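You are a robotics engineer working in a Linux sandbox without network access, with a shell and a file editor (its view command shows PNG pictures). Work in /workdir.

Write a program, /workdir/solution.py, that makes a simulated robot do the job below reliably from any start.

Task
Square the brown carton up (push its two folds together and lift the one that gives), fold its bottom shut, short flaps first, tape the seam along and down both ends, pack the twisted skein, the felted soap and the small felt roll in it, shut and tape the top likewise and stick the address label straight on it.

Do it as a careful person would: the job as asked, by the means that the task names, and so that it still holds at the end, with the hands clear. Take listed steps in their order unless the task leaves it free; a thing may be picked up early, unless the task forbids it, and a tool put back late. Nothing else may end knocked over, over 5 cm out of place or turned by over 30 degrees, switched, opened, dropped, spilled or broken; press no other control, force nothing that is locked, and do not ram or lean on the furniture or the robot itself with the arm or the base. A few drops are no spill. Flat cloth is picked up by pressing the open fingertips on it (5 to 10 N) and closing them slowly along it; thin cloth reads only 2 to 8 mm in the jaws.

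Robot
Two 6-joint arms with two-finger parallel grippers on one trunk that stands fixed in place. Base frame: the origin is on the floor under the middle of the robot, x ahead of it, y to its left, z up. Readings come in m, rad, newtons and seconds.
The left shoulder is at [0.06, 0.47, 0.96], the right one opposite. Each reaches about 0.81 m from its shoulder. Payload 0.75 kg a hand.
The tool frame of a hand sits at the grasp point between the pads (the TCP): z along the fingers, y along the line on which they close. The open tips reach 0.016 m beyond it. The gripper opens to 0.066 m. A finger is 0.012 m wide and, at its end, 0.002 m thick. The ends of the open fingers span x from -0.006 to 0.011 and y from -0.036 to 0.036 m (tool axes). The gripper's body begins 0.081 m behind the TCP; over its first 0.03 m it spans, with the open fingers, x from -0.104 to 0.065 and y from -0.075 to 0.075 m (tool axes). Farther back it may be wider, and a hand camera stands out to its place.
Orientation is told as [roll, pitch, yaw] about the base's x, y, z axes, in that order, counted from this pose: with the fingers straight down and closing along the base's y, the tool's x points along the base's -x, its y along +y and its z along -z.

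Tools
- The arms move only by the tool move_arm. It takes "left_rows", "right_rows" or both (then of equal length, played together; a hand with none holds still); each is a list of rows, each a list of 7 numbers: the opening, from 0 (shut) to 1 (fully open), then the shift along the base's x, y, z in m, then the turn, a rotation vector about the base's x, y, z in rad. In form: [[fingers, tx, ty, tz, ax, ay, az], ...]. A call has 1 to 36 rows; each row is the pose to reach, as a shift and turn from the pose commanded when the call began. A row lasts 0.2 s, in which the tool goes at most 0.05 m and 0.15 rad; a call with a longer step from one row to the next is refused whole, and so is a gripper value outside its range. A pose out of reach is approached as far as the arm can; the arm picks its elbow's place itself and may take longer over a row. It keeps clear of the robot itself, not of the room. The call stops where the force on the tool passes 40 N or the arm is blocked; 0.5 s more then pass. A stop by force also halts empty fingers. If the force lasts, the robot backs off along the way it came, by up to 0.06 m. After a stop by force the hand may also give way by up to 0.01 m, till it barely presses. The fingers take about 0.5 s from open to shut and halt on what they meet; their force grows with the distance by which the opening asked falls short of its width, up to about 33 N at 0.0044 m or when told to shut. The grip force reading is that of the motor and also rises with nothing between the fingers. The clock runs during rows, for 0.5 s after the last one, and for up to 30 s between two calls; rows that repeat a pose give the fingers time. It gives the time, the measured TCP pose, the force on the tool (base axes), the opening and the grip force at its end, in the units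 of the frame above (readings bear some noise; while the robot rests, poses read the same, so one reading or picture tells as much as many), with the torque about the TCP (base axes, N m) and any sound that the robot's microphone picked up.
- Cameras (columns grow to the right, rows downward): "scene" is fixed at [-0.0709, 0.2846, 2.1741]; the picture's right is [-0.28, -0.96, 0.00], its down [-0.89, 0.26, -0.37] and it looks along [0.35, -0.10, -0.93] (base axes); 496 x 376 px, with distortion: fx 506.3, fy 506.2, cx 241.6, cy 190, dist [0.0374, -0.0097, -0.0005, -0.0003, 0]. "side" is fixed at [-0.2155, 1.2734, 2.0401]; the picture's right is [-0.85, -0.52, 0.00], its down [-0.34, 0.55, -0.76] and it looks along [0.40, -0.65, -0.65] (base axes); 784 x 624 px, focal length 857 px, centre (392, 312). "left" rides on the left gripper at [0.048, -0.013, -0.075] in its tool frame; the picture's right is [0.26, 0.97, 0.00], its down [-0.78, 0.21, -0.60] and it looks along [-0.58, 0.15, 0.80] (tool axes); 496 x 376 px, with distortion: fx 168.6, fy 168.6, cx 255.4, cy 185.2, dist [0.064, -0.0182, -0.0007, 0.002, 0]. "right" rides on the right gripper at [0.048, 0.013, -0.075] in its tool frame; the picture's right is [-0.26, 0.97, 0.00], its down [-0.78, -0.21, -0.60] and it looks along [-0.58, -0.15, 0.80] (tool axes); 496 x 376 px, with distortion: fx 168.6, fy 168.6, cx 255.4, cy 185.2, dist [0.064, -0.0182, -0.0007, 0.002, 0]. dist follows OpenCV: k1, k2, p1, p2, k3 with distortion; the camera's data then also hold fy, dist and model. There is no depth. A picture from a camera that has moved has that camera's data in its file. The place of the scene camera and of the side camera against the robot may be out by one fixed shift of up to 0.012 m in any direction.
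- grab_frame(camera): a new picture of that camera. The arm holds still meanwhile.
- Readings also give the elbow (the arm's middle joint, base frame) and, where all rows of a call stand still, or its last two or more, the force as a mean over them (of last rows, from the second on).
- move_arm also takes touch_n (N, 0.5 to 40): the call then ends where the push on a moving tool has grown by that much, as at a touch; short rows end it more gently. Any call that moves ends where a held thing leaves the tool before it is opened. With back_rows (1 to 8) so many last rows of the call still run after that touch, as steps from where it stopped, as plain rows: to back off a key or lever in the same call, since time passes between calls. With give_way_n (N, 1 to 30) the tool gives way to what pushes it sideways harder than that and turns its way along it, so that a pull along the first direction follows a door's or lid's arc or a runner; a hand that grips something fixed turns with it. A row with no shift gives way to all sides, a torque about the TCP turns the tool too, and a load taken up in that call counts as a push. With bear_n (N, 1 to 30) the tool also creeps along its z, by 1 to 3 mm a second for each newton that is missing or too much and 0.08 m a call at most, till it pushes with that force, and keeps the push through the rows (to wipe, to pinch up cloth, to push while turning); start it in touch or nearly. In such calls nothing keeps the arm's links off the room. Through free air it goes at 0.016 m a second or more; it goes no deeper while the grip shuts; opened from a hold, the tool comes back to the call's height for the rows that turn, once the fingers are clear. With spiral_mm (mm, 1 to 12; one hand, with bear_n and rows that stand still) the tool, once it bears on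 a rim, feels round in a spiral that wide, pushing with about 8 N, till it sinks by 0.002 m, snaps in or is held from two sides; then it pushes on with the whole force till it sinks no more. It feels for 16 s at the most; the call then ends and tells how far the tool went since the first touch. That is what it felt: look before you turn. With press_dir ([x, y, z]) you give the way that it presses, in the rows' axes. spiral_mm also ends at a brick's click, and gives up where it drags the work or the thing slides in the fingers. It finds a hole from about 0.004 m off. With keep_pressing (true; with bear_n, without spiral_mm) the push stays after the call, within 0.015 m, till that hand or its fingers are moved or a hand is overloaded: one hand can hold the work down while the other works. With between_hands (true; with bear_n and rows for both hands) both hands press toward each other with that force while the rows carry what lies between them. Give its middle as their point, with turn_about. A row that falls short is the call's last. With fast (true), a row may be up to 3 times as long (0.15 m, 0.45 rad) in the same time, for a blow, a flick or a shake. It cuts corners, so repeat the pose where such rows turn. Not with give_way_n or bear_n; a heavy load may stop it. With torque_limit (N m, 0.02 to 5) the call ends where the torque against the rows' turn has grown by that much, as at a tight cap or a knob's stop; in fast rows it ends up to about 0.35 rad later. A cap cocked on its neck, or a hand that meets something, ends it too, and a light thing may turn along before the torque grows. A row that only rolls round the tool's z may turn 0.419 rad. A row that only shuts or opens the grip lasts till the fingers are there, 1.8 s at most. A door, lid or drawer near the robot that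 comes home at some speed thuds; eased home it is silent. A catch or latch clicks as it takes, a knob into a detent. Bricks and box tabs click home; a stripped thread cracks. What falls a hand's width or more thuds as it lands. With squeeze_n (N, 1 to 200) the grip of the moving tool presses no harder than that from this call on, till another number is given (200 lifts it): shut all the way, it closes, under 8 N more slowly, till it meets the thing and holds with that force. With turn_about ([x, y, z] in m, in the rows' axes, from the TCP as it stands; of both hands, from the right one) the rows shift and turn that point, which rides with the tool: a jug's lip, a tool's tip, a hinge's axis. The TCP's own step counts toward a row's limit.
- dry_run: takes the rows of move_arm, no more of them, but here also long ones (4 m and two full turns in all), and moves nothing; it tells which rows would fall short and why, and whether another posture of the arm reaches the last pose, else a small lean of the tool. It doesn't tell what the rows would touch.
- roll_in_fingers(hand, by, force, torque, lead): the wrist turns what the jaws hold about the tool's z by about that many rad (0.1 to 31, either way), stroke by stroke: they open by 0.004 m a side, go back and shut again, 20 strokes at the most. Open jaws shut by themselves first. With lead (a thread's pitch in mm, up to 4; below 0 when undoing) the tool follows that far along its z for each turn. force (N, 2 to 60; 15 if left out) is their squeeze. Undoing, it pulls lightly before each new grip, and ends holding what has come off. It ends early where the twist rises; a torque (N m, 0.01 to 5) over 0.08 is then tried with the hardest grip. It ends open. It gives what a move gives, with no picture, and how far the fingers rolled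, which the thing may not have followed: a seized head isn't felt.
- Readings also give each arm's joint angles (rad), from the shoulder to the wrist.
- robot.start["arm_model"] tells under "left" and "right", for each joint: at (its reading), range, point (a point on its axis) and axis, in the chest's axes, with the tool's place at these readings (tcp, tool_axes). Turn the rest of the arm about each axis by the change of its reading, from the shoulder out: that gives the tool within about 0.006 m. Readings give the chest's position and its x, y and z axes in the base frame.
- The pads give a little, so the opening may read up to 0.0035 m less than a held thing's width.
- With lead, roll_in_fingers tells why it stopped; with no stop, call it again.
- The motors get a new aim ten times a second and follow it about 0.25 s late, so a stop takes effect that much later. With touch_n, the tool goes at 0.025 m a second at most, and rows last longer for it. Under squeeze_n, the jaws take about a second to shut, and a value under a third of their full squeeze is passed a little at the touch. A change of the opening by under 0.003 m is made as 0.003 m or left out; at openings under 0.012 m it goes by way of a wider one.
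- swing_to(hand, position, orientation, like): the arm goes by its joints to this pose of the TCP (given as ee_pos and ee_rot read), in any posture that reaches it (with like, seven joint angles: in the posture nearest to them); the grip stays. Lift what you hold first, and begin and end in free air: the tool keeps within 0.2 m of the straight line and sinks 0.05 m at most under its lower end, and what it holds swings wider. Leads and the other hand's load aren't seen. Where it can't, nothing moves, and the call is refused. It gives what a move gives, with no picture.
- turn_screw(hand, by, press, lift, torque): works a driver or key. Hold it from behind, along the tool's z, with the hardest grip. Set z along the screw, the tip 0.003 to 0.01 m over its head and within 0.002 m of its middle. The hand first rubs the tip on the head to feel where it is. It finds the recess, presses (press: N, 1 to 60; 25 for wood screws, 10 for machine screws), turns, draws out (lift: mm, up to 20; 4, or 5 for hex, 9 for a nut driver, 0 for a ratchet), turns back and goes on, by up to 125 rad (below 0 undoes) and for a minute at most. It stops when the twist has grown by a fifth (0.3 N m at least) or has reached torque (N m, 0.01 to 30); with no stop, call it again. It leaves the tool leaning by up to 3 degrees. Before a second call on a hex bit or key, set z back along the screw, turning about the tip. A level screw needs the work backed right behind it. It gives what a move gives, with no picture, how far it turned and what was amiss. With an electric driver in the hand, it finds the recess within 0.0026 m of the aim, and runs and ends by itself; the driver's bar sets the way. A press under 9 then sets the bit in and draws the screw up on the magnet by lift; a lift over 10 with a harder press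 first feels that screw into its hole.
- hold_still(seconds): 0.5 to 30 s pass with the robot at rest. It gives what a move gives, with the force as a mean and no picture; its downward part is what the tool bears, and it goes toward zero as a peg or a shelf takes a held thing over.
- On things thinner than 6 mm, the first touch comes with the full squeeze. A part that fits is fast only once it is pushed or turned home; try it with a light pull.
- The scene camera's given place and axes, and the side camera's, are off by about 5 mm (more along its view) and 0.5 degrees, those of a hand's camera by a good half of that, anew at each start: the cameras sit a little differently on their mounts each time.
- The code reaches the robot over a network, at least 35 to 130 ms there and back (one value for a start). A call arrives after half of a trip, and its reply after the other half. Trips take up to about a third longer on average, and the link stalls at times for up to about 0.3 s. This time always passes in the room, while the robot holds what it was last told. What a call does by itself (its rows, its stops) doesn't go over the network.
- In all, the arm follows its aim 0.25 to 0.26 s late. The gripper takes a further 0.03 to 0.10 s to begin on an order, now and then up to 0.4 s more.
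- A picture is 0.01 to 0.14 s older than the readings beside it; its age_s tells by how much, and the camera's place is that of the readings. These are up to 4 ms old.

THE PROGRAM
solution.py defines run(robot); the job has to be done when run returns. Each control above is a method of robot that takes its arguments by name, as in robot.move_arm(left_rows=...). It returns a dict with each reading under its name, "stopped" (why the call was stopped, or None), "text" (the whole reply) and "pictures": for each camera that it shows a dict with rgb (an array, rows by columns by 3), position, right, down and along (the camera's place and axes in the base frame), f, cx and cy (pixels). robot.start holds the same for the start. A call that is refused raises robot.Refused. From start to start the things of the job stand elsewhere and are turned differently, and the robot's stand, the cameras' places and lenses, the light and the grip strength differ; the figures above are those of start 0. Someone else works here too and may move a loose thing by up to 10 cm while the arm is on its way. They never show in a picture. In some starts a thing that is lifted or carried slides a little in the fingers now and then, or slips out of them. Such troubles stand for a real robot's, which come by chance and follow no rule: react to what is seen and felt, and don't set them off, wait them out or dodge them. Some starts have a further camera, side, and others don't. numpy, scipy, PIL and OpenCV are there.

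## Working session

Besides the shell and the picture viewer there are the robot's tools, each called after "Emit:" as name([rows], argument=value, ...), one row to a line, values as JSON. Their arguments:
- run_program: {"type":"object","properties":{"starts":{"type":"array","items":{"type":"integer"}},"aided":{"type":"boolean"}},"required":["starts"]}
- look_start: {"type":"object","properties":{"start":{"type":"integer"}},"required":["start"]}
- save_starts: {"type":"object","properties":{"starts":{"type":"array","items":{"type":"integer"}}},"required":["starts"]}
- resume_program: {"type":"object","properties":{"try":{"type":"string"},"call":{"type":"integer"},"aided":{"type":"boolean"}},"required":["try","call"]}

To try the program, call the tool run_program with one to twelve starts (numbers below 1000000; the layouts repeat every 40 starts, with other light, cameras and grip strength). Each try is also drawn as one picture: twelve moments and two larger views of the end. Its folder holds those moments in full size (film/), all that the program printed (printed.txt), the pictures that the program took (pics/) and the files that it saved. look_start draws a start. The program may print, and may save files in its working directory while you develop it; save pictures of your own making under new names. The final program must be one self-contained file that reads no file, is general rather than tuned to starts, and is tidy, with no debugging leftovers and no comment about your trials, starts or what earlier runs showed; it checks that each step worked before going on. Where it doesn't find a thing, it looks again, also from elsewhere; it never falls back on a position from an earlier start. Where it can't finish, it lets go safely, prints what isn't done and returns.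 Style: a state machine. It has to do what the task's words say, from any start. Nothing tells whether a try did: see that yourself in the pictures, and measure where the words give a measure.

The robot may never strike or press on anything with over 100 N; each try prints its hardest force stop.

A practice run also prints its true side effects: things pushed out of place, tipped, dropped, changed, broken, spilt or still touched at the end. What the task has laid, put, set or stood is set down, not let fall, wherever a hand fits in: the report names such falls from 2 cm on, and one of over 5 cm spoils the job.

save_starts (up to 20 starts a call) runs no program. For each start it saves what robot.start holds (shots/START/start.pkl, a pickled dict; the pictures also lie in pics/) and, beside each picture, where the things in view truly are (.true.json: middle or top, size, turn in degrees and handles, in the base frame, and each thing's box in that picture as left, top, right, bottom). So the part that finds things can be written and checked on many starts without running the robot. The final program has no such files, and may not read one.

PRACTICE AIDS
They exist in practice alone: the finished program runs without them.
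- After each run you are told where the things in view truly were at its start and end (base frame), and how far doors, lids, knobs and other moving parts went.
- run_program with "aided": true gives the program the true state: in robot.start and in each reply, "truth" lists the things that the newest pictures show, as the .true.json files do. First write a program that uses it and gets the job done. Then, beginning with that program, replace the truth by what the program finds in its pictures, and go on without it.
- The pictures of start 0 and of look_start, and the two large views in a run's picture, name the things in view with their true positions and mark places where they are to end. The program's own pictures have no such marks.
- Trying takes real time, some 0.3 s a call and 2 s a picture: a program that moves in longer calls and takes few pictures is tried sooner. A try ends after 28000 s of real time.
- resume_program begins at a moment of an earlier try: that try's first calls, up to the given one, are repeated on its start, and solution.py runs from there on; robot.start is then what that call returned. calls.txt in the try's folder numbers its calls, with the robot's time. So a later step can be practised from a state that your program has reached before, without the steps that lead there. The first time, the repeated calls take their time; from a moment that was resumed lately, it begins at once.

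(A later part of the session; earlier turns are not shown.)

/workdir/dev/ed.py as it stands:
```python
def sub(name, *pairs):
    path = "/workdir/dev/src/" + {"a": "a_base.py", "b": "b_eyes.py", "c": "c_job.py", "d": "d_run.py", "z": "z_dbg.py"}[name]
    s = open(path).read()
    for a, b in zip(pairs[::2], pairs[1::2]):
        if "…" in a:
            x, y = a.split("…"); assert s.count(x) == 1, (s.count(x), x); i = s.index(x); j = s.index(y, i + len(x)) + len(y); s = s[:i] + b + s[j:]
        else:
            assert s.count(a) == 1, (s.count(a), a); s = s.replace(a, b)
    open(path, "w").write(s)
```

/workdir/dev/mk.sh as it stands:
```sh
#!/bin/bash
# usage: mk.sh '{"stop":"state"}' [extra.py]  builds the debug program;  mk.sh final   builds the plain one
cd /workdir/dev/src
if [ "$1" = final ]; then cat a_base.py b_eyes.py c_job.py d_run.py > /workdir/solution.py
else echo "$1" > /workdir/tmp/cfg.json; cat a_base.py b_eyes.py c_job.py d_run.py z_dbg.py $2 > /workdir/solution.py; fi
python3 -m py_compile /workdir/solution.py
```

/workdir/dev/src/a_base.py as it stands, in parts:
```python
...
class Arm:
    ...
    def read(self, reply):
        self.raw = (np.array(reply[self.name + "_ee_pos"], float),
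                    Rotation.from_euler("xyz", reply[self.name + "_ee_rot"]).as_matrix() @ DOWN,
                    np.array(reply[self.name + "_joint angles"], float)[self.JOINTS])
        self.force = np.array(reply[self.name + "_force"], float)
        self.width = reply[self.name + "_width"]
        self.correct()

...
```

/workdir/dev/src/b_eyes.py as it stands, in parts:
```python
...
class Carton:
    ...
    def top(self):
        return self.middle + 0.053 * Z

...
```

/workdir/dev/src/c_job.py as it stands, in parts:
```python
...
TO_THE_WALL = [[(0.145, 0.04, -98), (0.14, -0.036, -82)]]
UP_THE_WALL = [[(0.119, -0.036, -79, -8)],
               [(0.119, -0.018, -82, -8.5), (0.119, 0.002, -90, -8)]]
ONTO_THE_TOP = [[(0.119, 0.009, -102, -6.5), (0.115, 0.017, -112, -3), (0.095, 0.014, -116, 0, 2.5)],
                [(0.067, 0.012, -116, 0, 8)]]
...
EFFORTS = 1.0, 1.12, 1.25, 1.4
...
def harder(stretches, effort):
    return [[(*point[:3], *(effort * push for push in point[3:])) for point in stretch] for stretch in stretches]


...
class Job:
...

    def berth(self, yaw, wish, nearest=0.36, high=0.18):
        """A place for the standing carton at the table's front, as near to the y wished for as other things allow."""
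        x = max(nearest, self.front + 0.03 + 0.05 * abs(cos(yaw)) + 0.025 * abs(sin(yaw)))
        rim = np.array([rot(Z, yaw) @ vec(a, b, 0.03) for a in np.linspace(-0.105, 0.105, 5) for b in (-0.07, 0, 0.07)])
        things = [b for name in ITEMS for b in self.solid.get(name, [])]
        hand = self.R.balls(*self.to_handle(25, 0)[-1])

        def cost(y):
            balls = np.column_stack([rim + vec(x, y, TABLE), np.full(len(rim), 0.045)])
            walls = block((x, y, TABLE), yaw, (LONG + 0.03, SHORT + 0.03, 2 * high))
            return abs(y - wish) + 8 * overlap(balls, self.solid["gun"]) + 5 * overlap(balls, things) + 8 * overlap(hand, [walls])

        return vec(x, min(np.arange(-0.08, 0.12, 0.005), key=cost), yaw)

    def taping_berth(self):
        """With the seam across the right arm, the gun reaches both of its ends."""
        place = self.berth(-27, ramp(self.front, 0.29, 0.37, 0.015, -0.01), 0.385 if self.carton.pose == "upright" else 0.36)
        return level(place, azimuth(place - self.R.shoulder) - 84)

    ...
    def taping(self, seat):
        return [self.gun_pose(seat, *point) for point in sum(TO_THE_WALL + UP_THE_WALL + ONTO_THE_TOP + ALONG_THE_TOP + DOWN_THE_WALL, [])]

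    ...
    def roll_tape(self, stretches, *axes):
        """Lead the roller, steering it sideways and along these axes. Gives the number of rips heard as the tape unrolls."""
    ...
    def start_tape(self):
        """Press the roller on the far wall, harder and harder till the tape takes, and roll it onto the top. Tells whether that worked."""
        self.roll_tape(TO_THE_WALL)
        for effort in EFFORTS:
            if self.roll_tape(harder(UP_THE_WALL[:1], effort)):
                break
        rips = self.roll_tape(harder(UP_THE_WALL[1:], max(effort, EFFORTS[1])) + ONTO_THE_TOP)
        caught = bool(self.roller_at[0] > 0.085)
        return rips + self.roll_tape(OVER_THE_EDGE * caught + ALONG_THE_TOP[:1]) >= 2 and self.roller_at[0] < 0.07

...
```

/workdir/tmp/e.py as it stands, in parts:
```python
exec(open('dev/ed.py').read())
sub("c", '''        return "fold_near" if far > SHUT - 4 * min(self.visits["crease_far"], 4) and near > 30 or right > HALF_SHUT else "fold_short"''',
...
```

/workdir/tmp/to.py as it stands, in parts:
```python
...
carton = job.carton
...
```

```bash
cd /workdir && grep -n -B32 "== recover 516" runs/144_start102/log.txt | cut -c1-260 | grep -v held; awk '$1>=506 && $1<=518' runs/144_start102/forces.txt | cut -d' ' -f1,15-; for r in 143_start84 144_start98 144_start94; do grep -B8 "tear_tape" runs/$r/log.txt | grep roll_tape | tail -2; done
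```

```text
589- [500 875s steady:1913] l [0.425 0.116 0.841] e[-2  3 -4] r1 F[-1  4 14] w0.0
591- [502 878s roll_tape:1865] r [0.335 0.125 1.041] e[ 8 -1 -1] r3 F[ 0 -4  4] w0.0218 T0.45 g23
592-   heard  rip, rip
594- [504 882s roll_tape:1865] r [0.234 0.172 1.008] e[ 6 -3 -6] r3 F[ 0 -9  2] w0.0218 T0.46 g23
595-   heard  rip, rip
597- [506 888s roll_tape:1865] r [0.127 0.216 0.935] e[4 1 0] r2 F[ 3 -9 -2] w0.0218 T0.52 g23
598-   heard  rip, rip
599- rips6 at [-133    2   -6]
601- [508 889s roll_tape:1865] r [0.129 0.212 0.926] e[ 2  0 -1] r2 F[ 1  0 -2] w0.0218 T0.41 g23
602- rips0 at [-128    0  -14]
604- [510 890s roll_tape:1865] r [0.13  0.207 0.914] e[ -3   0 -13] r2 F[ -6  20 -11] w0.0218 T0.71 g23
605-   heard  rip
606- rips1 at [-125   -3  -27]
608- [512 892s roll_tape:1865] r [0.134 0.209 0.916] e[ 1  1 -9] r3 F[ -5  13 -12] w0.0223 T0.70 g23
609- rips0 at [-122   -2  -26]
611- [514 893s roll_tape:1865] r [0.135 0.209 0.913] e[ 4  2 -9] r3 F[-11  33 -17] w0.0227 T0.90 g22
612-   heard  rip
613- rips1 at [-120   -1  -28]
615-  TEXT time_s: 894.1 | left_ee_pos: [0.4294, 0.1244, 0.8556] | left_ee_rot: [0.782, -0.04, 2.705] | left_force: [0.5, -1.3, 0.4] | left_wrist_torque: [0.08, 0.0, -0.02] | left_width: 0.0 | left_gripper_force: 16.7 | left_joint angles: [0.469, 0.674, 0.0, 1
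616-  STOP 516 in row 3 (right hand): the force on the tool passed its limit at 40 N (the reading
617-  TROUBLE stopped in row 3 (right hand): the force on the tool passed its limit at 40 N (the readings are from after the stop); the commanded pose is now the measured one
618- [516 894s roll_tape:1865] r [0.14  0.208 0.904] e[0 0 0] r0 F[  3 -11  -2] w0.0234 T0.36 g23
619-   heard  rip
620-  ^ raised in roll_tape:1865
621:== recover 516
506 1.768 1.028 0.0 0.829 -1.534 1.108 0.579 3.0 -9.1 -1.8 0.09 0.49 0.15
508 1.768 1.037 0.0 0.852 -1.56 1.124 0.588 1.1 -0.2 -1.5 0.15 0.36 0.11
510 1.768 1.028 0.0 0.901 -1.566 1.114 0.614 -6.3 20.0 -10.8 0.15 0.68 -0.15
512 1.759 1.028 0.0 0.888 -1.553 1.108 0.597 -5.3 12.7 -12.4 0.3 0.63 -0.09
514 1.758 1.028 0.0 0.899 -1.564 1.1 0.569 -11.2 33.1 -17.2 0.33 0.81 -0.22
516 1.747 1.028 0.0 0.913 -1.546 1.082 0.585 2.8 -10.9 -1.7 0.14 0.26 0.2
517 1.789 1.108 0.0 0.747 -1.501 1.127 0.504 2.4 -8.0 -1.6 0.11 0.44 0.05
518 1.791 1.11 0.0 0.922 -1.883 1.15 0.829 -0.7 1.0 -0.2 -0.24 0.77 0.05
 [487 871s roll_tape:1863] r [0.144 0.198 0.924] e[-1  2  9] r4 F[-8 18 -8] w0.022 T0.71 g33
 [489 872s roll_tape:1863] r [0.157 0.194 0.916] e[1 2 9] r4 F[-8 18 -8] w0.0222 T0.75 g33
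 [458 785s roll_tape:1865] r [0.137 0.199 0.929] e[ 2  1 11] r4 F[-8 15 -8] w0.0223 T0.71 g32
 [460 786s roll_tape:1865] r [0.149 0.193 0.918] e[4 0 9] r4 F[-7 15 -9] w0.0223 T0.92 g33
 [464 797s roll_tape:1865] r [0.135 0.183 0.926] e[ 1  3 10] r3 F[-8 15 -7] w0.0219 T0.66 g33
 [466 798s roll_tape:1865] r [0.147 0.176 0.917] e[2 0 9] r4 F[-7 15 -8] w0.022 T0.72 g33
```

```bash
cd /workdir && python3 - <<'E'
exec(open('dev/ed.py').read())
sub("c", '''UP_THE_WALL = [[(0.119, -0.036, -79, -8)],
               [(0.119, -0.018, -82, -8.5), (0.119, 0.002, -90, -8)]]
''', '''ON_THE_WALL = [[(0.119, -0.036, -79, -8)], [(0.119, -0.032, -79, -9)], [(0.119, -0.026, -80, -10)], [(0.119, -0.022, -81, -11.2)]]
UP_THE_WALL = [[(0.119, -0.018, -82, -8.5), (0.119, 0.002, -90, -8)]]
''',
'''sum(TO_THE_WALL + UP_THE_WALL''', '''sum(TO_THE_WALL + ON_THE_WALL[:1] + UP_THE_WALL''',
'''        """Press the roller on the far wall, harder and harder till the tape takes, and roll it onto the top. Tells whether that worked."""
        self.roll_tape(TO_THE_WALL)
        for effort in EFFORTS:
            if self.roll_tape(harder(UP_THE_WALL[:1], effort)):
                break
        rips = self.roll_tape(harder(UP_THE_WALL[1:], max''', '''        """Press the roller on the far wall, harder and higher till the tape takes, and roll it onto the top. Tells whether that worked."""
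        self.roll_tape(TO_THE_WALL)
        for effort, stretch in zip(EFFORTS, ON_THE_WALL):
            if self.roll_tape([stretch]):
                break
        rips = self.roll_tape(harder(UP_THE_WALL, max''',
'''def berth(self, yaw, wish, nearest=0.36, high=0.18):''', '''def berth(self, yaw, wish, nearest=0.36, gap=0.045):''',
'''np.full(len(rim), 0.045)''', '''np.full(len(rim), gap)''', '''SHORT + 0.03, 2 * high)''', '''SHORT + 0.03, 0.36)''',
'''0.385 if self.carton.pose == "upright" else 0.36)''', '''0.385 if self.carton.pose == "upright" else 0.36, 0.028)''')
E
grep -n "berth(" dev/src/c_job.py | cut -c1-170; dev/mk.sh '{"max":8,"lines":2}'
```

```text
284:    def berth(self, yaw, wish, nearest=0.36, gap=0.045):
298:    def taping_berth(self):
300:        place = self.berth(-27, ramp(self.front, 0.29, 0.37, 0.015, -0.01), 0.385 if self.carton.pose == "upright" else 0.36, 0.028)
305:        return apart(self.carton.numbers, self.taping_berth()) > 0.035 + 0.01 * self.visits["shove"]
501:        goals = {yaw: Carton("bottom up", *self.berth(yaw, 0.03), -20) for yaw in (-85, -70, -55)}
542:        after, grasps = Carton(self.carton.pose, *self.berth(-80, 0.02)), {}
618:            self.hold(R, -0.035, self.taping_berth())
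879:        after = self.carton.at(self.taping_berth())
885:        return self.heave(Carton("on end", *self.berth(0, 0.05)), -0.05, (0.138, 0.162, 0.176, 0.179, 0.171, 0.153, 0.125), options)
889:        goals = {yaw: Carton("upright", *self.berth(yaw, self.packing_y)) for yaw in (-20, -10, 0, 10)}
```

Emit:
run_program(starts=[102,104,105,106,107,108,109,110,111,112,113,114], aided=true)

```text
start 102: the program ran to its end; ended at 898 s after 519 calls; force stops 0; side effects: none; picture: runs/145_start102/film.png
truly, at the start (base frame, m): brown carton middle [0.387, 0.214, 0.742], turned -90.0 degrees; twisted skein middle [0.315, 0.48, 0.758], turned -86.0 degrees; brown carton inside top [0.342, 0.214, 0.813], turned -90.0 degrees; felted soap middle [0.4, 0.569, 0.756], turned 125.0 degrees; small felt roll middle [0.471, 0.401, 0.759], turned -5.0 degrees; address label middle [0.445, -0.31, 0.815], turned -90.0 degrees; brown carton back bottom flap middle [0.301, 0.074, 0.751], turned to 0.0 degrees (shut 90.0, open 0.0); brown carton back wall middle [0.387, 0.074, 0.751], turned to 178.0 degrees (shut 90.0, open 0.0); brown carton back top flap middle [0.473, 0.074, 0.751], turned to 0.0 degrees (shut 90.0, open 0.0); teal tape gun middle [0.439, -0.143, 0.769], turned 6.0 degrees; brown carton front bottom flap middle [0.301, 0.214, 0.742], turned to 0.0 degrees (shut 90.0, open 0.0); brown carton left bottom flap middle [0.305, 0.249, 0.748], turned to 0.0 degrees (shut 90.0, open 0.0); brown carton left wall middle [0.387, 0.249, 0.748], turned to 2.0 degrees (shut 90.0, open 0.0); leaflet middle [0.634, 0.42, 0.887], turned -90.0 degrees; brown carton front top flap middle [0.473, 0.214, 0.742], turned to 0.0 degrees (shut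 90.0, open 0.0); brown carton left top flap middle [0.469, 0.249, 0.748], turned to 0.0 degrees (shut 90.0, open 0.0)
truly, at the end (base frame, m): brown carton middle [0.362, -0.008, 0.792], turned 156.0 degrees; twisted skein middle [0.347, 0.028, 0.766], turned -22.0 degrees; brown carton inside top [0.392, 0.058, 0.748], turned 156.0 degrees; felted soap middle [0.383, 0.096, 0.762], turned 156.0 degrees; small felt roll middle [0.358, 0.064, 0.789], turned 159.0 degrees; address label middle [0.373, 0.04, 0.845], turned -116.0 degrees; brown carton front top flap middle [0.377, 0.025, 0.843], turned to 90.3 degrees (shut 90.0, open 0.0); brown carton right top flap middle [0.325, 0.089, 0.839], turned to 90.0 degrees (shut 90.0, open 0.0); brown carton back top flap middle [0.402, 0.093, 0.843], turned to 90.3 degrees (shut 90.0, open 0.0); brown carton left top flap middle [0.454, 0.029, 0.839], turned to 90.0 degrees (shut 90.0, open 0.0); brown carton back wall middle [0.417, 0.125, 0.792], turned to 91.9 degrees (shut 90.0, open 0.0); brown carton right wall middle [0.292, 0.103, 0.792], turned to 88.1 degrees (shut 90.0, open 0.0); teal tape gun middle [0.439, -0.149, 0.769], turned 8.0 degrees; brown carton left wall middle [0.487, 0.015, 0.792], turned to 88.1 degrees (shut 90.0, open 0.0); brown carton front bottom flap middle [0.377, 0.025, 0.742], turned to 90.0 degrees (shut 90.0, open 0.0); brown carton back bottom flap middle [0.402, 0.093, 0.742], turned to 90.0 degrees (shut 90.0, open 0.0)
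truly, parts that move: brown carton back bottom flap turns from 90 (shut) to 0 (open) degrees: 0 at the start, 0 to 90.4 on the way, 90 at the end; brown carton back wall turns from 90 (shut) to 0 (open) degrees: 178 at the start, 45 to 178 on the way, 91.9 at the end; brown carton back top flap turns from 90 (shut) to 0 (open) degrees: 0 at the start, -34.7 to 90.3 on the way, 90.3 at the end; brown carton front bottom flap turns from 90 (shut) to 0 (open) degrees: 0 at the start, -4.6 to 90.6 on the way, 90 at the end; brown carton left bottom flap turns from 90 (shut) to 0 (open) degrees: 0 at the start, -1.8 to 105.7 on the way, 89.7 at the end; brown carton left wall turns from 90 (shut) to 0 (open) degrees: 2 at the start, 2 to 135 on the way, 88.1 at the end; brown carton front top flap turns from 90 (shut) to 0 (open) degrees: 0 at the start, -35.3 to 90.4 on the way, 90.3 at the end; brown carton left top flap turns from 90 (shut) to 0 (open) degrees: 0 at the start, -1.4 to 158.9 on the way, 90 at the end
  REACH square:1534 right short 0.008 to [0.378 0.104 0.829] q [ 1.04  0.97  0.83  0.09  0.91 -0.56]
  REACH square:1535 right short 0.008 to [ 0.379 -0.018  0.977] q [ 0.96  0.81  0.58  0.    1.76 -0.61]
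survey@0 make_room@31 square@31 inspect_lying@50 stand_up@54 short@68 crease_far@87 near@100 right@123 left@129 take_gun@136 right_gun@144 tape@149 put_gun@188 check_tape@193 tip_over@201 set_upright@215 spread@229 pick@241 stow@253 pick@265 stow@278 pick@291 stow@301 pick@312 gather@318 short@330 crease_far@355 near@367 right@390 left@396 take_gun@403 right_gun@411 tape@417 put_gun@457 check_tape@462 take_label@474 stick_label@485 press_label@506 -> done

start 104: the program ran to its end; ended at 926 s after 532 calls; force stops 0; side effects: none; picture: runs/145_start104/film.png
truly, at the start (base frame, m): brown carton middle [0.385, 0.157, 0.742], turned -98.0 degrees; twisted skein middle [0.384, 0.502, 0.758], turned -63.0 degrees; brown carton inside top [0.34, 0.163, 0.813], turned -98.0 degrees; felted soap middle [0.398, 0.342, 0.756], turned -97.0 degrees; small felt roll middle [0.476, 0.378, 0.759], turned -87.0 degrees; address label middle [0.374, -0.399, 0.815], turned -100.0 degrees; brown carton back bottom flap middle [0.28, 0.029, 0.751], turned to 0.0 degrees (shut 90.0, open 0.0); brown carton back wall middle [0.366, 0.018, 0.751], turned to 178.0 degrees (shut 90.0, open 0.0); brown carton right wall middle [0.361, -0.017, 0.744], turned to 2.0 degrees (shut 90.0, open 0.0); leaflet middle [0.613, 0.321, 0.887], turned -85.0 degrees; brown carton front bottom flap middle [0.299, 0.168, 0.742], turned to 0.0 degrees (shut 90.0, open 0.0); brown carton back top flap middle [0.451, 0.006, 0.751], turned to 0.0 degrees (shut 90.0, open 0.0); brown carton right top flap middle [0.443, -0.028, 0.744], turned to -0.0 degrees (shut 90.0, open 0.0); brown carton left bottom flap middle [0.308, 0.202, 0.748], turned to 0.0 degrees (shut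 90.0, open 0.0); brown carton left wall middle [0.389, 0.191, 0.748], turned to 2.0 degrees (shut 90.0, open 0.0); brown carton front top flap middle [0.47, 0.145, 0.742], turned to 0.0 degrees (shut 90.0, open 0.0)
truly, at the end (base frame, m): brown carton middle [0.356, -0.048, 0.792], turned 152.0 degrees; twisted skein middle [0.343, -0.012, 0.766], turned -24.0 degrees; brown carton inside top [0.39, 0.015, 0.748], turned 152.0 degrees; felted soap middle [0.38, 0.055, 0.762], turned -31.0 degrees; small felt roll middle [0.353, 0.024, 0.788], turned -25.0 degrees; address label middle [0.375, -0.004, 0.845], turned 62.0 degrees; brown carton front top flap middle [0.373, -0.016, 0.843], turned to 90.3 degrees (shut 90.0, open 0.0); brown carton right top flap middle [0.325, 0.052, 0.839], turned to 90.0 degrees (shut 90.0, open 0.0); brown carton back top flap middle [0.401, 0.05, 0.843], turned to 90.3 degrees (shut 90.0, open 0.0); brown carton left top flap middle [0.449, -0.018, 0.839], turned to 90.3 degrees (shut 90.0, open 0.0); brown carton back wall middle [0.418, 0.082, 0.792], turned to 92.7 degrees (shut 90.0, open 0.0); brown carton right wall middle [0.292, 0.067, 0.792], turned to 87.3 degrees (shut 90.0, open 0.0); teal tape gun middle [0.421, -0.188, 0.769], turned 1.0 degrees; brown carton left wall middle [0.481, -0.033, 0.792], turned to 87.3 degrees (shut 90.0, open 0.0); brown carton front bottom flap middle [0.373, -0.016, 0.742], turned to 90.0 degrees (shut 90.0, open 0.0); brown carton back bottom flap middle [0.401, 0.05, 0.742], turned to 90.0 degrees (shut 90.0, open 0.0)
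truly, parts that move: brown carton back bottom flap turns from 90 (shut) to 0 (open) degrees: 0 at the start, 0 to 90.4 on the way, 90 at the end; brown carton back wall turns from 90 (shut) to 0 (open) degrees: 178 at the start, 45 to 178 on the way, 92.7 at the end; brown carton right wall turns from 90 (shut) to 0 (open) degrees: 2 at the start, 2 to 135 on the way, 87.3 at the end; brown carton front bottom flap turns from 90 (shut) to 0 (open) degrees: 0 at the start, -4.9 to 90.5 on the way, 90 at the end; brown carton back top flap turns from 90 (shut) to 0 (open) degrees: 0 at the start, -36 to 90.4 on the way, 90.3 at the end; brown carton right top flap turns from 90 (shut) to 0 (open) degrees: -0 at the start, -0 to 103.2 on the way, 90 at the end; brown carton left bottom flap turns from 90 (shut) to 0 (open) degrees: 0 at the start, -1.4 to 105 on the way, 89.7 at the end; brown carton left wall turns from 90 (shut) to 0 (open) degrees: 2 at the start, 2 to 135 on the way, 87.3 at the end
  FIT 224 on  0.357 0.049 0 sh-1 q0.81 -3,4,1@2/-1 -2,-1,2@-1/1 ? -4,-1,-1@9/5
survey@0 make_room@32 clear@32 make_room@44 square@44 inspect_lying@63 stand_up@67 short@81 crease_far@100 near@113 right@136 left@142 take_gun@149 right_gun@157 tape@160 put_gun@197 check_tape@202 tip_over@210 set_upright@224 spread@238 pick@250 stow@263 pick@275 stow@287 pick@300 stow@310 pick@321 gather@327 short@339 crease_far@364 near@378 right@401 left@407 take_gun@414 right_gun@422 tape@426 put_gun@466 check_tape@471 take_label@483 stick_label@494 press_label@519 -> done

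start 105: the program ran to its end; ended at 897 s after 532 calls; force stops 0; side effects: none; picture: runs/145_start105/film.png
truly, at the start (base frame, m): brown carton middle [0.493, 0.162, 0.742], turned -87.0 degrees; twisted skein middle [0.418, 0.396, 0.758], turned 108.0 degrees; brown carton inside top [0.448, 0.16, 0.813], turned -87.0 degrees; felted soap middle [0.56, 0.343, 0.756], turned -75.0 degrees; small felt roll middle [0.558, 0.475, 0.759], turned 123.0 degrees; address label middle [0.494, -0.376, 0.815], turned -97.0 degrees; brown carton back bottom flap middle [0.413, 0.018, 0.751], turned to 0.0 degrees (shut 90.0, open 0.0); brown carton back wall middle [0.499, 0.022, 0.751], turned to 178.0 degrees (shut 90.0, open 0.0); brown carton front bottom flap middle [0.406, 0.157, 0.742], turned to 0.0 degrees (shut 90.0, open 0.0); brown carton left bottom flap middle [0.409, 0.193, 0.748], turned to 0.0 degrees (shut 90.0, open 0.0); brown carton left wall middle [0.491, 0.197, 0.748], turned to 2.0 degrees (shut 90.0, open 0.0); brown carton back top flap middle [0.586, 0.026, 0.751], turned to 0.0 degrees (shut 90.0, open 0.0); brown carton left top flap middle [0.573, 0.201, 0.748], turned to 0.0 degrees (shut 90.0, open 0.0); teal tape gun middle [0.568, -0.183, 0.769], turned 17.0 degrees; brown carton front top flap middle [0.579, 0.166, 0.742], turned to 0.0 degrees (shut 90.0, open 0.0); leaflet middle [0.726, 0.363, 0.887], turned -90.0 degrees
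truly, at the end (base frame, m): brown carton middle [0.386, -0.064, 0.792], turned 150.0 degrees; twisted skein middle [0.377, -0.027, 0.766], turned 154.0 degrees; brown carton inside top [0.423, -0.002, 0.748], turned 150.0 degrees; felted soap middle [0.413, 0.039, 0.762], turned -30.0 degrees; small felt roll middle [0.389, 0.008, 0.789], turned 154.0 degrees; address label middle [0.404, -0.015, 0.845], turned -121.0 degrees; brown carton right top flap middle [0.359, 0.037, 0.839], turned to 89.9 degrees (shut 90.0, open 0.0); brown carton front top flap middle [0.404, -0.033, 0.843], turned to 90.3 degrees (shut 90.0, open 0.0); brown carton back top flap middle [0.435, 0.033, 0.843], turned to 90.3 degrees (shut 90.0, open 0.0); brown carton left top flap middle [0.48, -0.037, 0.839], turned to 90.0 degrees (shut 90.0, open 0.0); brown carton right wall middle [0.327, 0.054, 0.792], turned to 87.2 degrees (shut 90.0, open 0.0); brown carton back wall middle [0.453, 0.064, 0.792], turned to 92.8 degrees (shut 90.0, open 0.0); brown carton left wall middle [0.512, -0.054, 0.792], turned to 87.2 degrees (shut 90.0, open 0.0); brown carton front bottom flap middle [0.404, -0.033, 0.742], turned to 90.0 degrees (shut 90.0, open 0.0); brown carton back bottom flap middle [0.435, 0.033, 0.742], turned to 90.0 degrees (shut 90.0, open 0.0); brown carton left bottom flap middle [0.48, -0.037, 0.745], turned to 89.7 degrees (shut 90.0, open 0.0)
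truly, parts that move: brown carton back bottom flap turns from 90 (shut) to 0 (open) degrees: 0 at the start, 0 to 90.4 on the way, 90 at the end; brown carton back wall turns from 90 (shut) to 0 (open) degrees: 178 at the start, 45 to 178 on the way, 92.8 at the end; brown carton front bottom flap turns from 90 (shut) to 0 (open) degrees: 0 at the start, -4.6 to 90.7 on the way, 90 at the end; brown carton left bottom flap turns from 90 (shut) to 0 (open) degrees: 0 at the start, -2.1 to 104.8 on the way, 89.7 at the end; brown carton left wall turns from 90 (shut) to 0 (open) degrees: 2 at the start, 2 to 135 on the way, 87.2 at the end; brown carton back top flap turns from 90 (shut) to 0 (open) degrees: 0 at the start, -34.7 to 90.4 on the way, 90.3 at the end; brown carton left top flap turns from 90 (shut) to 0 (open) degrees: 0 at the start, -2.3 to 172 on the way, 90 at the end; brown carton front top flap turns from 90 (shut) to 0 (open) degrees: 0 at the start, -36.8 to 90.4 on the way, 90.3 at the end
  REACH travel:539 right short 0.008 to [ 0.3  -0.42  1.02] q [ 0.26 -0.54  2.23 -0.07  1.2   0.28]
survey@0 make_room@32 slide@32 inspect_lying@38 make_room@42 square@42 inspect_lying@61 stand_up@65 short@79 crease_far@98 near@112 right@135 left@141 take_gun@148 right_gun@156 tape@161 put_gun@200 check_tape@205 tip_over@213 set_upright@227 spread@241 pick@253 stow@263 pick@275 stow@288 pick@301 stow@314 pick@325 gather@331 short@343 crease_far@368 near@382 right@405 left@411 take_gun@418 right_gun@426 tape@432 put_gun@471 check_tape@476 take_label@487 stick_label@499 press_label@519 -> done

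start 106: the program ran to its end; ended at 506 s after 311 calls; force stops 0; side effects: none; picture: runs/145_start106/film.png
truly, at the start (base frame, m): twisted skein middle [0.528, 0.482, 0.758], turned 81.0 degrees; brown carton inside top [0.455, 0.195, 0.813], turned -87.0 degrees; felted soap middle [0.633, 0.456, 0.756], turned -113.0 degrees; small felt roll middle [0.55, 0.367, 0.759], turned 1.0 degrees; address label middle [0.498, -0.323, 0.815], turned -75.0 degrees; brown carton back bottom flap middle [0.421, 0.053, 0.751], turned to 0.0 degrees (shut 90.0, open 0.0); brown carton back wall middle [0.507, 0.058, 0.751], turned to 178.0 degrees (shut 90.0, open 0.0); brown carton front bottom flap middle [0.414, 0.193, 0.742], turned to 0.0 degrees (shut 90.0, open 0.0); brown carton back top flap middle [0.593, 0.062, 0.751], turned to 0.0 degrees (shut 90.0, open 0.0); brown carton left bottom flap middle [0.416, 0.228, 0.748], turned to 0.0 degrees (shut 90.0, open 0.0); brown carton left wall middle [0.498, 0.232, 0.748], turned to 2.0 degrees (shut 90.0, open 0.0); teal tape gun middle [0.643, -0.107, 0.769], turned 7.0 degrees; label feeder middle [0.523, -0.317, 0.777], turned -75.0 degrees; brown carton front top flap middle [0.586, 0.202, 0.742], turned to 0.0 degrees (shut 90.0, open 0.0); brown carton left top flap middle [0.58, 0.236, 0.748], turned to 0.0 degrees (shut 90.0, open 0.0)
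truly, at the end (base frame, m): brown carton middle [0.414, 0.135, 0.861], turned -60.0 degrees; twisted skein middle [0.528, 0.482, 0.758], turned 81.0 degrees; brown carton inside top [0.476, 0.171, 0.906], turned -60.0 degrees; felted soap middle [0.633, 0.456, 0.756], turned -113.0 degrees; small felt roll middle [0.55, 0.367, 0.759], turned 1.0 degrees; address label middle [0.498, -0.323, 0.815], turned -75.0 degrees; brown carton left bottom flap middle [0.439, 0.235, 0.926], turned to 60.3 degrees (shut 90.0, open 0.0); brown carton front bottom flap middle [0.416, 0.136, 0.948], turned to 2.8 degrees (shut 90.0, open 0.0); brown carton back bottom flap middle [0.541, 0.204, 0.948], turned to -1.3 degrees (shut 90.0, open 0.0); brown carton right bottom flap middle [0.514, 0.108, 0.905], turned to 94.9 degrees (shut 90.0, open 0.0); brown carton left wall middle [0.424, 0.262, 0.861], turned to 88.3 degrees (shut 90.0, open 0.0); brown carton right wall middle [0.531, 0.077, 0.861], turned to 88.3 degrees (shut 90.0, open 0.0); brown carton back wall middle [0.541, 0.203, 0.861], turned to 91.7 degrees (shut 90.0, open 0.0); brown carton left top flap middle [0.424, 0.263, 0.779], turned to -1.0 degrees (shut 90.0, open 0.0); brown carton right top flap middle [0.53, 0.077, 0.779], turned to 0.0 degrees (shut 90.0, open 0.0); brown carton front top flap middle [0.414, 0.135, 0.775], turned to 0.2 degrees (shut 90.0, open 0.0)
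truly, parts that move: brown carton back bottom flap turns from 90 (shut) to 0 (open) degrees: 0 at the start, -1.5 to 0.1 on the way, -1.3 at the end; brown carton back wall turns from 90 (shut) to 0 (open) degrees: 178 at the start, 45 to 178 on the way, 91.7 at the end; brown carton front bottom flap turns from 90 (shut) to 0 (open) degrees: 0 at the start, -2.2 to 14.5 on the way, 2.8 at the end; brown carton back top flap turns from 90 (shut) to 0 (open) degrees: 0 at the start, -0.5 to 3 on the way, 0.8 at the end; brown carton left bottom flap turns from 90 (shut) to 0 (open) degrees: 0 at the start, -2.6 to 101.7 on the way, 60.3 at the end; brown carton left wall turns from 90 (shut) to 0 (open) degrees: 2 at the start, 2 to 135 on the way, 88.3 at the end; brown carton front top flap turns from 90 (shut) to 0 (open) degrees: 0 at the start, -1.1 to 14.3 on the way, 0.2 at the end; brown carton left top flap turns from 90 (shut) to 0 (open) degrees: 0 at the start, -3.7 to 0 on the way, -1 at the end
  choose right [0.17, 48.057, 12.0] [ 0.8  1.1  0.6  0.   1.3 -0. ] 4.91
  REACH square:1534 right short 0.019 to [0.456 0.059 0.826] q [ 0.88  1.01  0.76  0.18  0.97 -0.78]
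  REACH square:1535 right short 0.019 to [ 0.45  -0.072  0.968] q [ 0.79  0.82  0.58  0.    1.74 -0.8 ]
  choose right [0.025, 42.0, 0.0, 0.0, 0.025, 42.0, 0.0] [ 0.8  0.8  0.6 -0.2  1.   0.3] 5.74
  FIT 181 bot 0.455 0.152 -69 sh-2 q0.83 -1,-0,-1@68/68 -3,-1,-0@-2/-1 -3,-1,-0@99/74 -2,-1,-0@3/1
fold_near: no flap is between the fingers
fold_near: no flap is between the fingers
fold_near: no flap is between the fingers
fold_near: no flap is between the fingers
fold_near: no flap is between the fingers
fold_near: no flap is between the fingers
fold_near: no flap is between the fingers
fold_near: no flap is between the fingers
survey@0 make_room@31 slide@31 inspect_lying@37 make_room@41 square@41 inspect_lying@60 stand_up@64 short@78 crease_far@97 short@109 crease_far@118 short@130 crease_far@139 short@151 crease_far@160 short@172 crease_far@181 near@193 recover@199 inspect@203 near@207 recover@213 inspect@218 near@222 recover@228 inspect@232 near@236 recover@242 inspect@247 near@251 recover@257 inspect@262 near@266 recover@272 inspect@276 near@280 recover@286 inspect@290 near@294 recover@300 inspect@307 near@311 -> fold_near

start 107: the program ran to its end; ended at 913 s after 531 calls; force stops 0; side effects: none; picture: runs/145_start107/film.png
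truly, at the start (base frame, m): brown carton middle [0.43, 0.114, 0.742], turned -87.0 degrees; twisted skein middle [0.332, 0.393, 0.758], turned -89.0 degrees; brown carton inside top [0.386, 0.111, 0.813], turned -87.0 degrees; felted soap middle [0.467, 0.287, 0.756], turned 104.0 degrees; small felt roll middle [0.447, 0.414, 0.759], turned 168.0 degrees; address label middle [0.547, -0.437, 0.815], turned -70.0 degrees; leaflet middle [0.669, 0.326, 0.887], turned -95.0 degrees; brown carton back bottom flap middle [0.351, -0.03, 0.751], turned to 0.0 degrees (shut 90.0, open 0.0); brown carton back wall middle [0.437, -0.026, 0.751], turned to 178.0 degrees (shut 90.0, open 0.0); brown carton front bottom flap middle [0.344, 0.109, 0.742], turned to 0.0 degrees (shut 90.0, open 0.0); brown carton left wall middle [0.429, 0.149, 0.748], turned to 2.0 degrees (shut 90.0, open 0.0); brown carton left bottom flap middle [0.346, 0.145, 0.748], turned to 0.0 degrees (shut 90.0, open 0.0); brown carton left top flap middle [0.511, 0.153, 0.748], turned to 0.0 degrees (shut 90.0, open 0.0); bobbin winder plug middle [0.802, 0.36, 0.995], turned 90.0 degrees; brown carton back top flap middle [0.523, -0.022, 0.751], turned to 0.0 degrees (shut 90.0, open 0.0); brown carton front top flap middle [0.517, 0.118, 0.742], turned to 0.0 degrees (shut 90.0, open 0.0)
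truly, at the end (base frame, m): brown carton middle [0.357, -0.052, 0.792], turned 151.0 degrees; twisted skein middle [0.346, -0.013, 0.766], turned -29.0 degrees; felted soap middle [0.383, 0.051, 0.762], turned 152.0 degrees; small felt roll middle [0.363, 0.019, 0.787], turned 154.0 degrees; address label middle [0.383, -0.016, 0.845], turned 62.0 degrees; brown carton right top flap middle [0.327, 0.048, 0.839], turned to 90.0 degrees (shut 90.0, open 0.0); brown carton front top flap middle [0.374, -0.02, 0.843], turned to 90.2 degrees (shut 90.0, open 0.0); brown carton back top flap middle [0.403, 0.046, 0.843], turned to 90.3 degrees (shut 90.0, open 0.0); brown carton left top flap middle [0.45, -0.022, 0.839], turned to 90.0 degrees (shut 90.0, open 0.0); brown carton right wall middle [0.295, 0.064, 0.792], turned to 87.6 degrees (shut 90.0, open 0.0); brown carton back wall middle [0.42, 0.077, 0.792], turned to 92.4 degrees (shut 90.0, open 0.0); brown carton left wall middle [0.482, -0.038, 0.792], turned to 87.6 degrees (shut 90.0, open 0.0); brown carton front bottom flap middle [0.374, -0.02, 0.742], turned to 90.0 degrees (shut 90.0, open 0.0); brown carton back bottom flap middle [0.403, 0.046, 0.742], turned to 90.0 degrees (shut 90.0, open 0.0); teal tape gun middle [0.499, -0.242, 0.769], turned -6.0 degrees; brown carton left bottom flap middle [0.45, -0.022, 0.745], turned to 89.7 degrees (shut 90.0, open 0.0)
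truly, parts that move: brown carton back bottom flap turns from 90 (shut) to 0 (open) degrees: 0 at the start, 0 to 90.4 on the way, 90 at the end; brown carton back wall turns from 90 (shut) to 0 (open) degrees: 178 at the start, 45 to 178 on the way, 92.4 at the end; brown carton front bottom flap turns from 90 (shut) to 0 (open) degrees: 0 at the start, -4.2 to 90.6 on the way, 90 at the end; brown carton left wall turns from 90 (shut) to 0 (open) degrees: 2 at the start, 2 to 135 on the way, 87.6 at the end; brown carton left bottom flap turns from 90 (shut) to 0 (open) degrees: 0 at the start, -2 to 106 on the way, 89.7 at the end; brown carton left top flap turns from 90 (shut) to 0 (open) degrees: 0 at the start, -2.6 to 158.4 on the way, 90 at the end; brown carton back top flap turns from 90 (shut) to 0 (open) degrees: 0 at the start, -35.2 to 90.3 on the way, 90.3 at the end; brown carton front top flap turns from 90 (shut) to 0 (open) degrees: 0 at the start, -37.1 to 90.4 on the way, 90.2 at the end
  FIT 214 bot 0.355 0.012 -23 sh6 q0.75 -7,7,-0@90/90 -20,9,-0@90/90 -10,1,-0@90/90 3,-1,-0@90/90
survey@0 make_room@31 slide@31 inspect_lying@37 make_room@41 square@41 inspect_lying@60 stand_up@64 short@78 crease_far@97 near@110 right@133 left@139 take_gun@146 right_gun@154 tape@159 put_gun@196 check_tape@201 tip_over@209 set_upright@223 spread@237 pick@249 stow@260 pick@272 stow@285 pick@298 stow@309 pick@320 gather@326 short@338 crease_far@363 near@376 right@399 left@405 take_gun@412 right_gun@420 tape@425 put_gun@464 check_tape@469 take_label@480 stick_label@494 press_label@518 -> done

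start 108: the program ran to its end; ended at 917 s after 520 calls; force stops 0; side effects: none; picture: runs/145_start108/film.png
truly, at the start (base frame, m): brown carton middle [0.426, 0.064, 0.742], turned -96.0 degrees; twisted skein middle [0.351, 0.282, 0.758], turned -62.0 degrees; brown carton inside top [0.382, 0.068, 0.813], turned -96.0 degrees; felted soap middle [0.456, 0.373, 0.756], turned 89.0 degrees; small felt roll middle [0.561, 0.293, 0.759], turned -107.0 degrees; address label middle [0.505, -0.526, 0.815], turned -79.0 degrees; brown carton left bottom flap middle [0.347, 0.107, 0.748], turned to 0.0 degrees (shut 90.0, open 0.0); brown carton left wall middle [0.429, 0.099, 0.748], turned to 2.0 degrees (shut 90.0, open 0.0); brown carton front bottom flap middle [0.34, 0.072, 0.742], turned to 0.0 degrees (shut 90.0, open 0.0); brown carton back bottom flap middle [0.326, -0.067, 0.751], turned to 0.0 degrees (shut 90.0, open 0.0); brown carton left top flap middle [0.511, 0.091, 0.748], turned to 0.0 degrees (shut 90.0, open 0.0); leaflet middle [0.684, 0.197, 0.887], turned -91.0 degrees; brown carton back wall middle [0.412, -0.075, 0.751], turned to 178.0 degrees (shut 90.0, open 0.0); brown carton front top flap middle [0.512, 0.056, 0.742], turned to 0.0 degrees (shut 90.0, open 0.0); brown carton back top flap middle [0.498, -0.084, 0.751], turned to 0.0 degrees (shut 90.0, open 0.0)
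truly, at the end (base frame, m): brown carton middle [0.364, -0.055, 0.792], turned 151.0 degrees; twisted skein middle [0.353, -0.019, 0.766], turned -30.0 degrees; brown carton inside top [0.398, 0.008, 0.748], turned 151.0 degrees; felted soap middle [0.395, 0.047, 0.762], turned 151.0 degrees; small felt roll middle [0.362, 0.019, 0.788], turned 152.0 degrees; address label middle [0.393, -0.018, 0.845], turned 62.0 degrees; brown carton front top flap middle [0.381, -0.024, 0.843], turned to 90.3 degrees (shut 90.0, open 0.0); brown carton right top flap middle [0.334, 0.045, 0.839], turned to 90.0 degrees (shut 90.0, open 0.0); brown carton back top flap middle [0.41, 0.042, 0.843], turned to 90.3 degrees (shut 90.0, open 0.0); brown carton left top flap middle [0.457, -0.027, 0.839], turned to 91.0 degrees (shut 90.0, open 0.0); brown carton right wall middle [0.302, 0.061, 0.792], turned to 87.2 degrees (shut 90.0, open 0.0); brown carton back wall middle [0.427, 0.074, 0.792], turned to 92.8 degrees (shut 90.0, open 0.0); brown carton left wall middle [0.489, -0.042, 0.792], turned to 87.2 degrees (shut 90.0, open 0.0); brown carton front bottom flap middle [0.381, -0.024, 0.742], turned to 90.0 degrees (shut 90.0, open 0.0); brown carton back bottom flap middle [0.41, 0.042, 0.742], turned to 90.0 degrees (shut 90.0, open 0.0); brown carton left bottom flap middle [0.457, -0.027, 0.745], turned to 89.7 degrees (shut 90.0, open 0.0)
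truly, parts that move: brown carton left bottom flap turns from 90 (shut) to 0 (open) degrees: 0 at the start, -1.9 to 108.9 on the way, 89.7 at the end; brown carton left wall turns from 90 (shut) to 0 (open) degrees: 2 at the start, 2 to 135 on the way, 87.2 at the end; brown carton front bottom flap turns from 90 (shut) to 0 (open) degrees: 0 at the start, -4.9 to 90.6 on the way, 90 at the end; brown carton back bottom flap turns from 90 (shut) to 0 (open) degrees: 0 at the start, 0 to 90.4 on the way, 90 at the end; brown carton left top flap turns from 90 (shut) to 0 (open) degrees: 0 at the start, -1.9 to 162.5 on the way, 91 at the end; brown carton back wall turns from 90 (shut) to 0 (open) degrees: 178 at the start, 45 to 178 on the way, 92.8 at the end; brown carton front top flap turns from 90 (shut) to 0 (open) degrees: 0 at the start, -38 to 90.4 on the way, 90.3 at the end; brown carton back top flap turns from 90 (shut) to 0 (open) degrees: 0 at the start, -36.3 to 90.4 on the way, 90.3 at the end
survey@0 make_room@31 square@31 inspect_lying@50 stand_up@54 short@68 crease_far@87 near@101 right@124 left@130 take_gun@137 right_gun@145 tape@148 put_gun@189 check_tape@194 tip_over@202 set_upright@216 spread@230 pick@242 stow@252 pick@264 stow@277 pick@290 stow@301 pick@312 gather@318 short@330 crease_far@355 near@368 right@391 left@397 take_gun@404 right_gun@412 tape@415 put_gun@454 check_tape@459 take_label@470 stick_label@482 press_label@507 -> done

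start 109: the program ran to its end; ended at 899 s after 528 calls; force stops 0; side effects: none; picture: runs/145_start109/film.png
truly, at the start (base frame, m): brown carton middle [0.415, 0.16, 0.742], turned -90.0 degrees; twisted skein middle [0.29, 0.398, 0.758], turned -61.0 degrees; brown carton inside top [0.37, 0.16, 0.813], turned -90.0 degrees; felted soap middle [0.423, 0.394, 0.756], turned -96.0 degrees; small felt roll middle [0.418, 0.529, 0.759], turned 55.0 degrees; address label middle [0.445, -0.36, 0.815], turned -90.0 degrees; brown carton back bottom flap middle [0.329, 0.02, 0.751], turned to 0.0 degrees (shut 90.0, open 0.0); brown carton back wall middle [0.415, 0.02, 0.751], turned to 178.0 degrees (shut 90.0, open 0.0); brown carton front bottom flap middle [0.329, 0.16, 0.742], turned to 0.0 degrees (shut 90.0, open 0.0); brown carton left bottom flap middle [0.333, 0.195, 0.748], turned to 0.0 degrees (shut 90.0, open 0.0); brown carton left wall middle [0.415, 0.195, 0.748], turned to 2.0 degrees (shut 90.0, open 0.0); brown carton back top flap middle [0.501, 0.02, 0.751], turned to 0.0 degrees (shut 90.0, open 0.0); brown carton front top flap middle [0.501, 0.16, 0.742], turned to 0.0 degrees (shut 90.0, open 0.0); brown carton left top flap middle [0.497, 0.195, 0.748], turned to 0.0 degrees (shut 90.0, open 0.0); teal tape gun middle [0.439, -0.194, 0.769], turned 6.0 degrees; leaflet middle [0.634, 0.37, 0.887], turned -90.0 degrees
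truly, at the end (base frame, m): brown carton middle [0.356, -0.057, 0.792], turned 153.0 degrees; twisted skein middle [0.341, -0.021, 0.766], turned 156.0 degrees; brown carton inside top [0.388, 0.007, 0.748], turned 153.0 degrees; felted soap middle [0.381, 0.047, 0.762], turned -28.0 degrees; small felt roll middle [0.352, 0.016, 0.787], turned 156.0 degrees; address label middle [0.371, -0.009, 0.845], turned -117.0 degrees; brown carton right top flap middle [0.323, 0.043, 0.839], turned to 90.0 degrees (shut 90.0, open 0.0); brown carton front top flap middle [0.372, -0.025, 0.843], turned to 90.3 degrees (shut 90.0, open 0.0); brown carton back top flap middle [0.399, 0.042, 0.843], turned to 90.3 degrees (shut 90.0, open 0.0); brown carton left top flap middle [0.448, -0.025, 0.838], turned to 91.5 degrees (shut 90.0, open 0.0); brown carton back wall middle [0.415, 0.074, 0.792], turned to 92.8 degrees (shut 90.0, open 0.0); brown carton right wall middle [0.29, 0.057, 0.792], turned to 87.2 degrees (shut 90.0, open 0.0); teal tape gun middle [0.436, -0.2, 0.769], turned 5.0 degrees; brown carton left wall middle [0.481, -0.04, 0.792], turned to 87.2 degrees (shut 90.0, open 0.0); brown carton front bottom flap middle [0.372, -0.025, 0.742], turned to 90.0 degrees (shut 90.0, open 0.0); brown carton back bottom flap middle [0.399, 0.042, 0.742], turned to 90.0 degrees (shut 90.0, open 0.0)
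truly, parts that move: brown carton back bottom flap turns from 90 (shut) to 0 (open) degrees: 0 at the start, 0 to 90.3 on the way, 90 at the end; brown carton back wall turns from 90 (shut) to 0 (open) degrees: 178 at the start, 45 to 178 on the way, 92.8 at the end; brown carton front bottom flap turns from 90 (shut) to 0 (open) degrees: 0 at the start, -4.7 to 90.6 on the way, 90 at the end; brown carton left bottom flap turns from 90 (shut) to 0 (open) degrees: 0 at the start, -2.1 to 104.5 on the way, 89.7 at the end; brown carton left wall turns from 90 (shut) to 0 (open) degrees: 2 at the start, 2 to 135 on the way, 87.2 at the end; brown carton back top flap turns from 90 (shut) to 0 (open) degrees: 0 at the start, -35.7 to 90.4 on the way, 90.3 at the end; brown carton front top flap turns from 90 (shut) to 0 (open) degrees: 0 at the start, -37.6 to 90.4 on the way, 90.3 at the end; brown carton left top flap turns from 90 (shut) to 0 (open) degrees: 0 at the start, -2.1 to 161.4 on the way, 91.5 at the end
  FIT 225 on  0.350 0.052 1 sh-2 q0.79 -3,3,1@-1/-1 -4,-2,3@0/1 ? -4,-2,-2@8/6
survey@0 make_room@31 slide@31 inspect_lying@35 make_room@39 square@39 inspect_lying@58 stand_up@62 short@76 crease_far@95 near@108 right@131 left@137 take_gun@144 right_gun@152 tape@157 put_gun@198 check_tape@203 tip_over@211 set_upright@225 spread@239 pick@251 stow@265 pick@277 stow@288 pick@301 stow@311 pick@323 gather@329 short@341 crease_far@366 near@379 right@402 left@408 take_gun@415 right_gun@423 tape@428 put_gun@469 check_tape@474 take_label@485 stick_label@495 press_label@515 -> done

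start 110: the program ran to its end; ended at 918 s after 532 calls; force stops 0; side effects: none; picture: runs/145_start110/film.png
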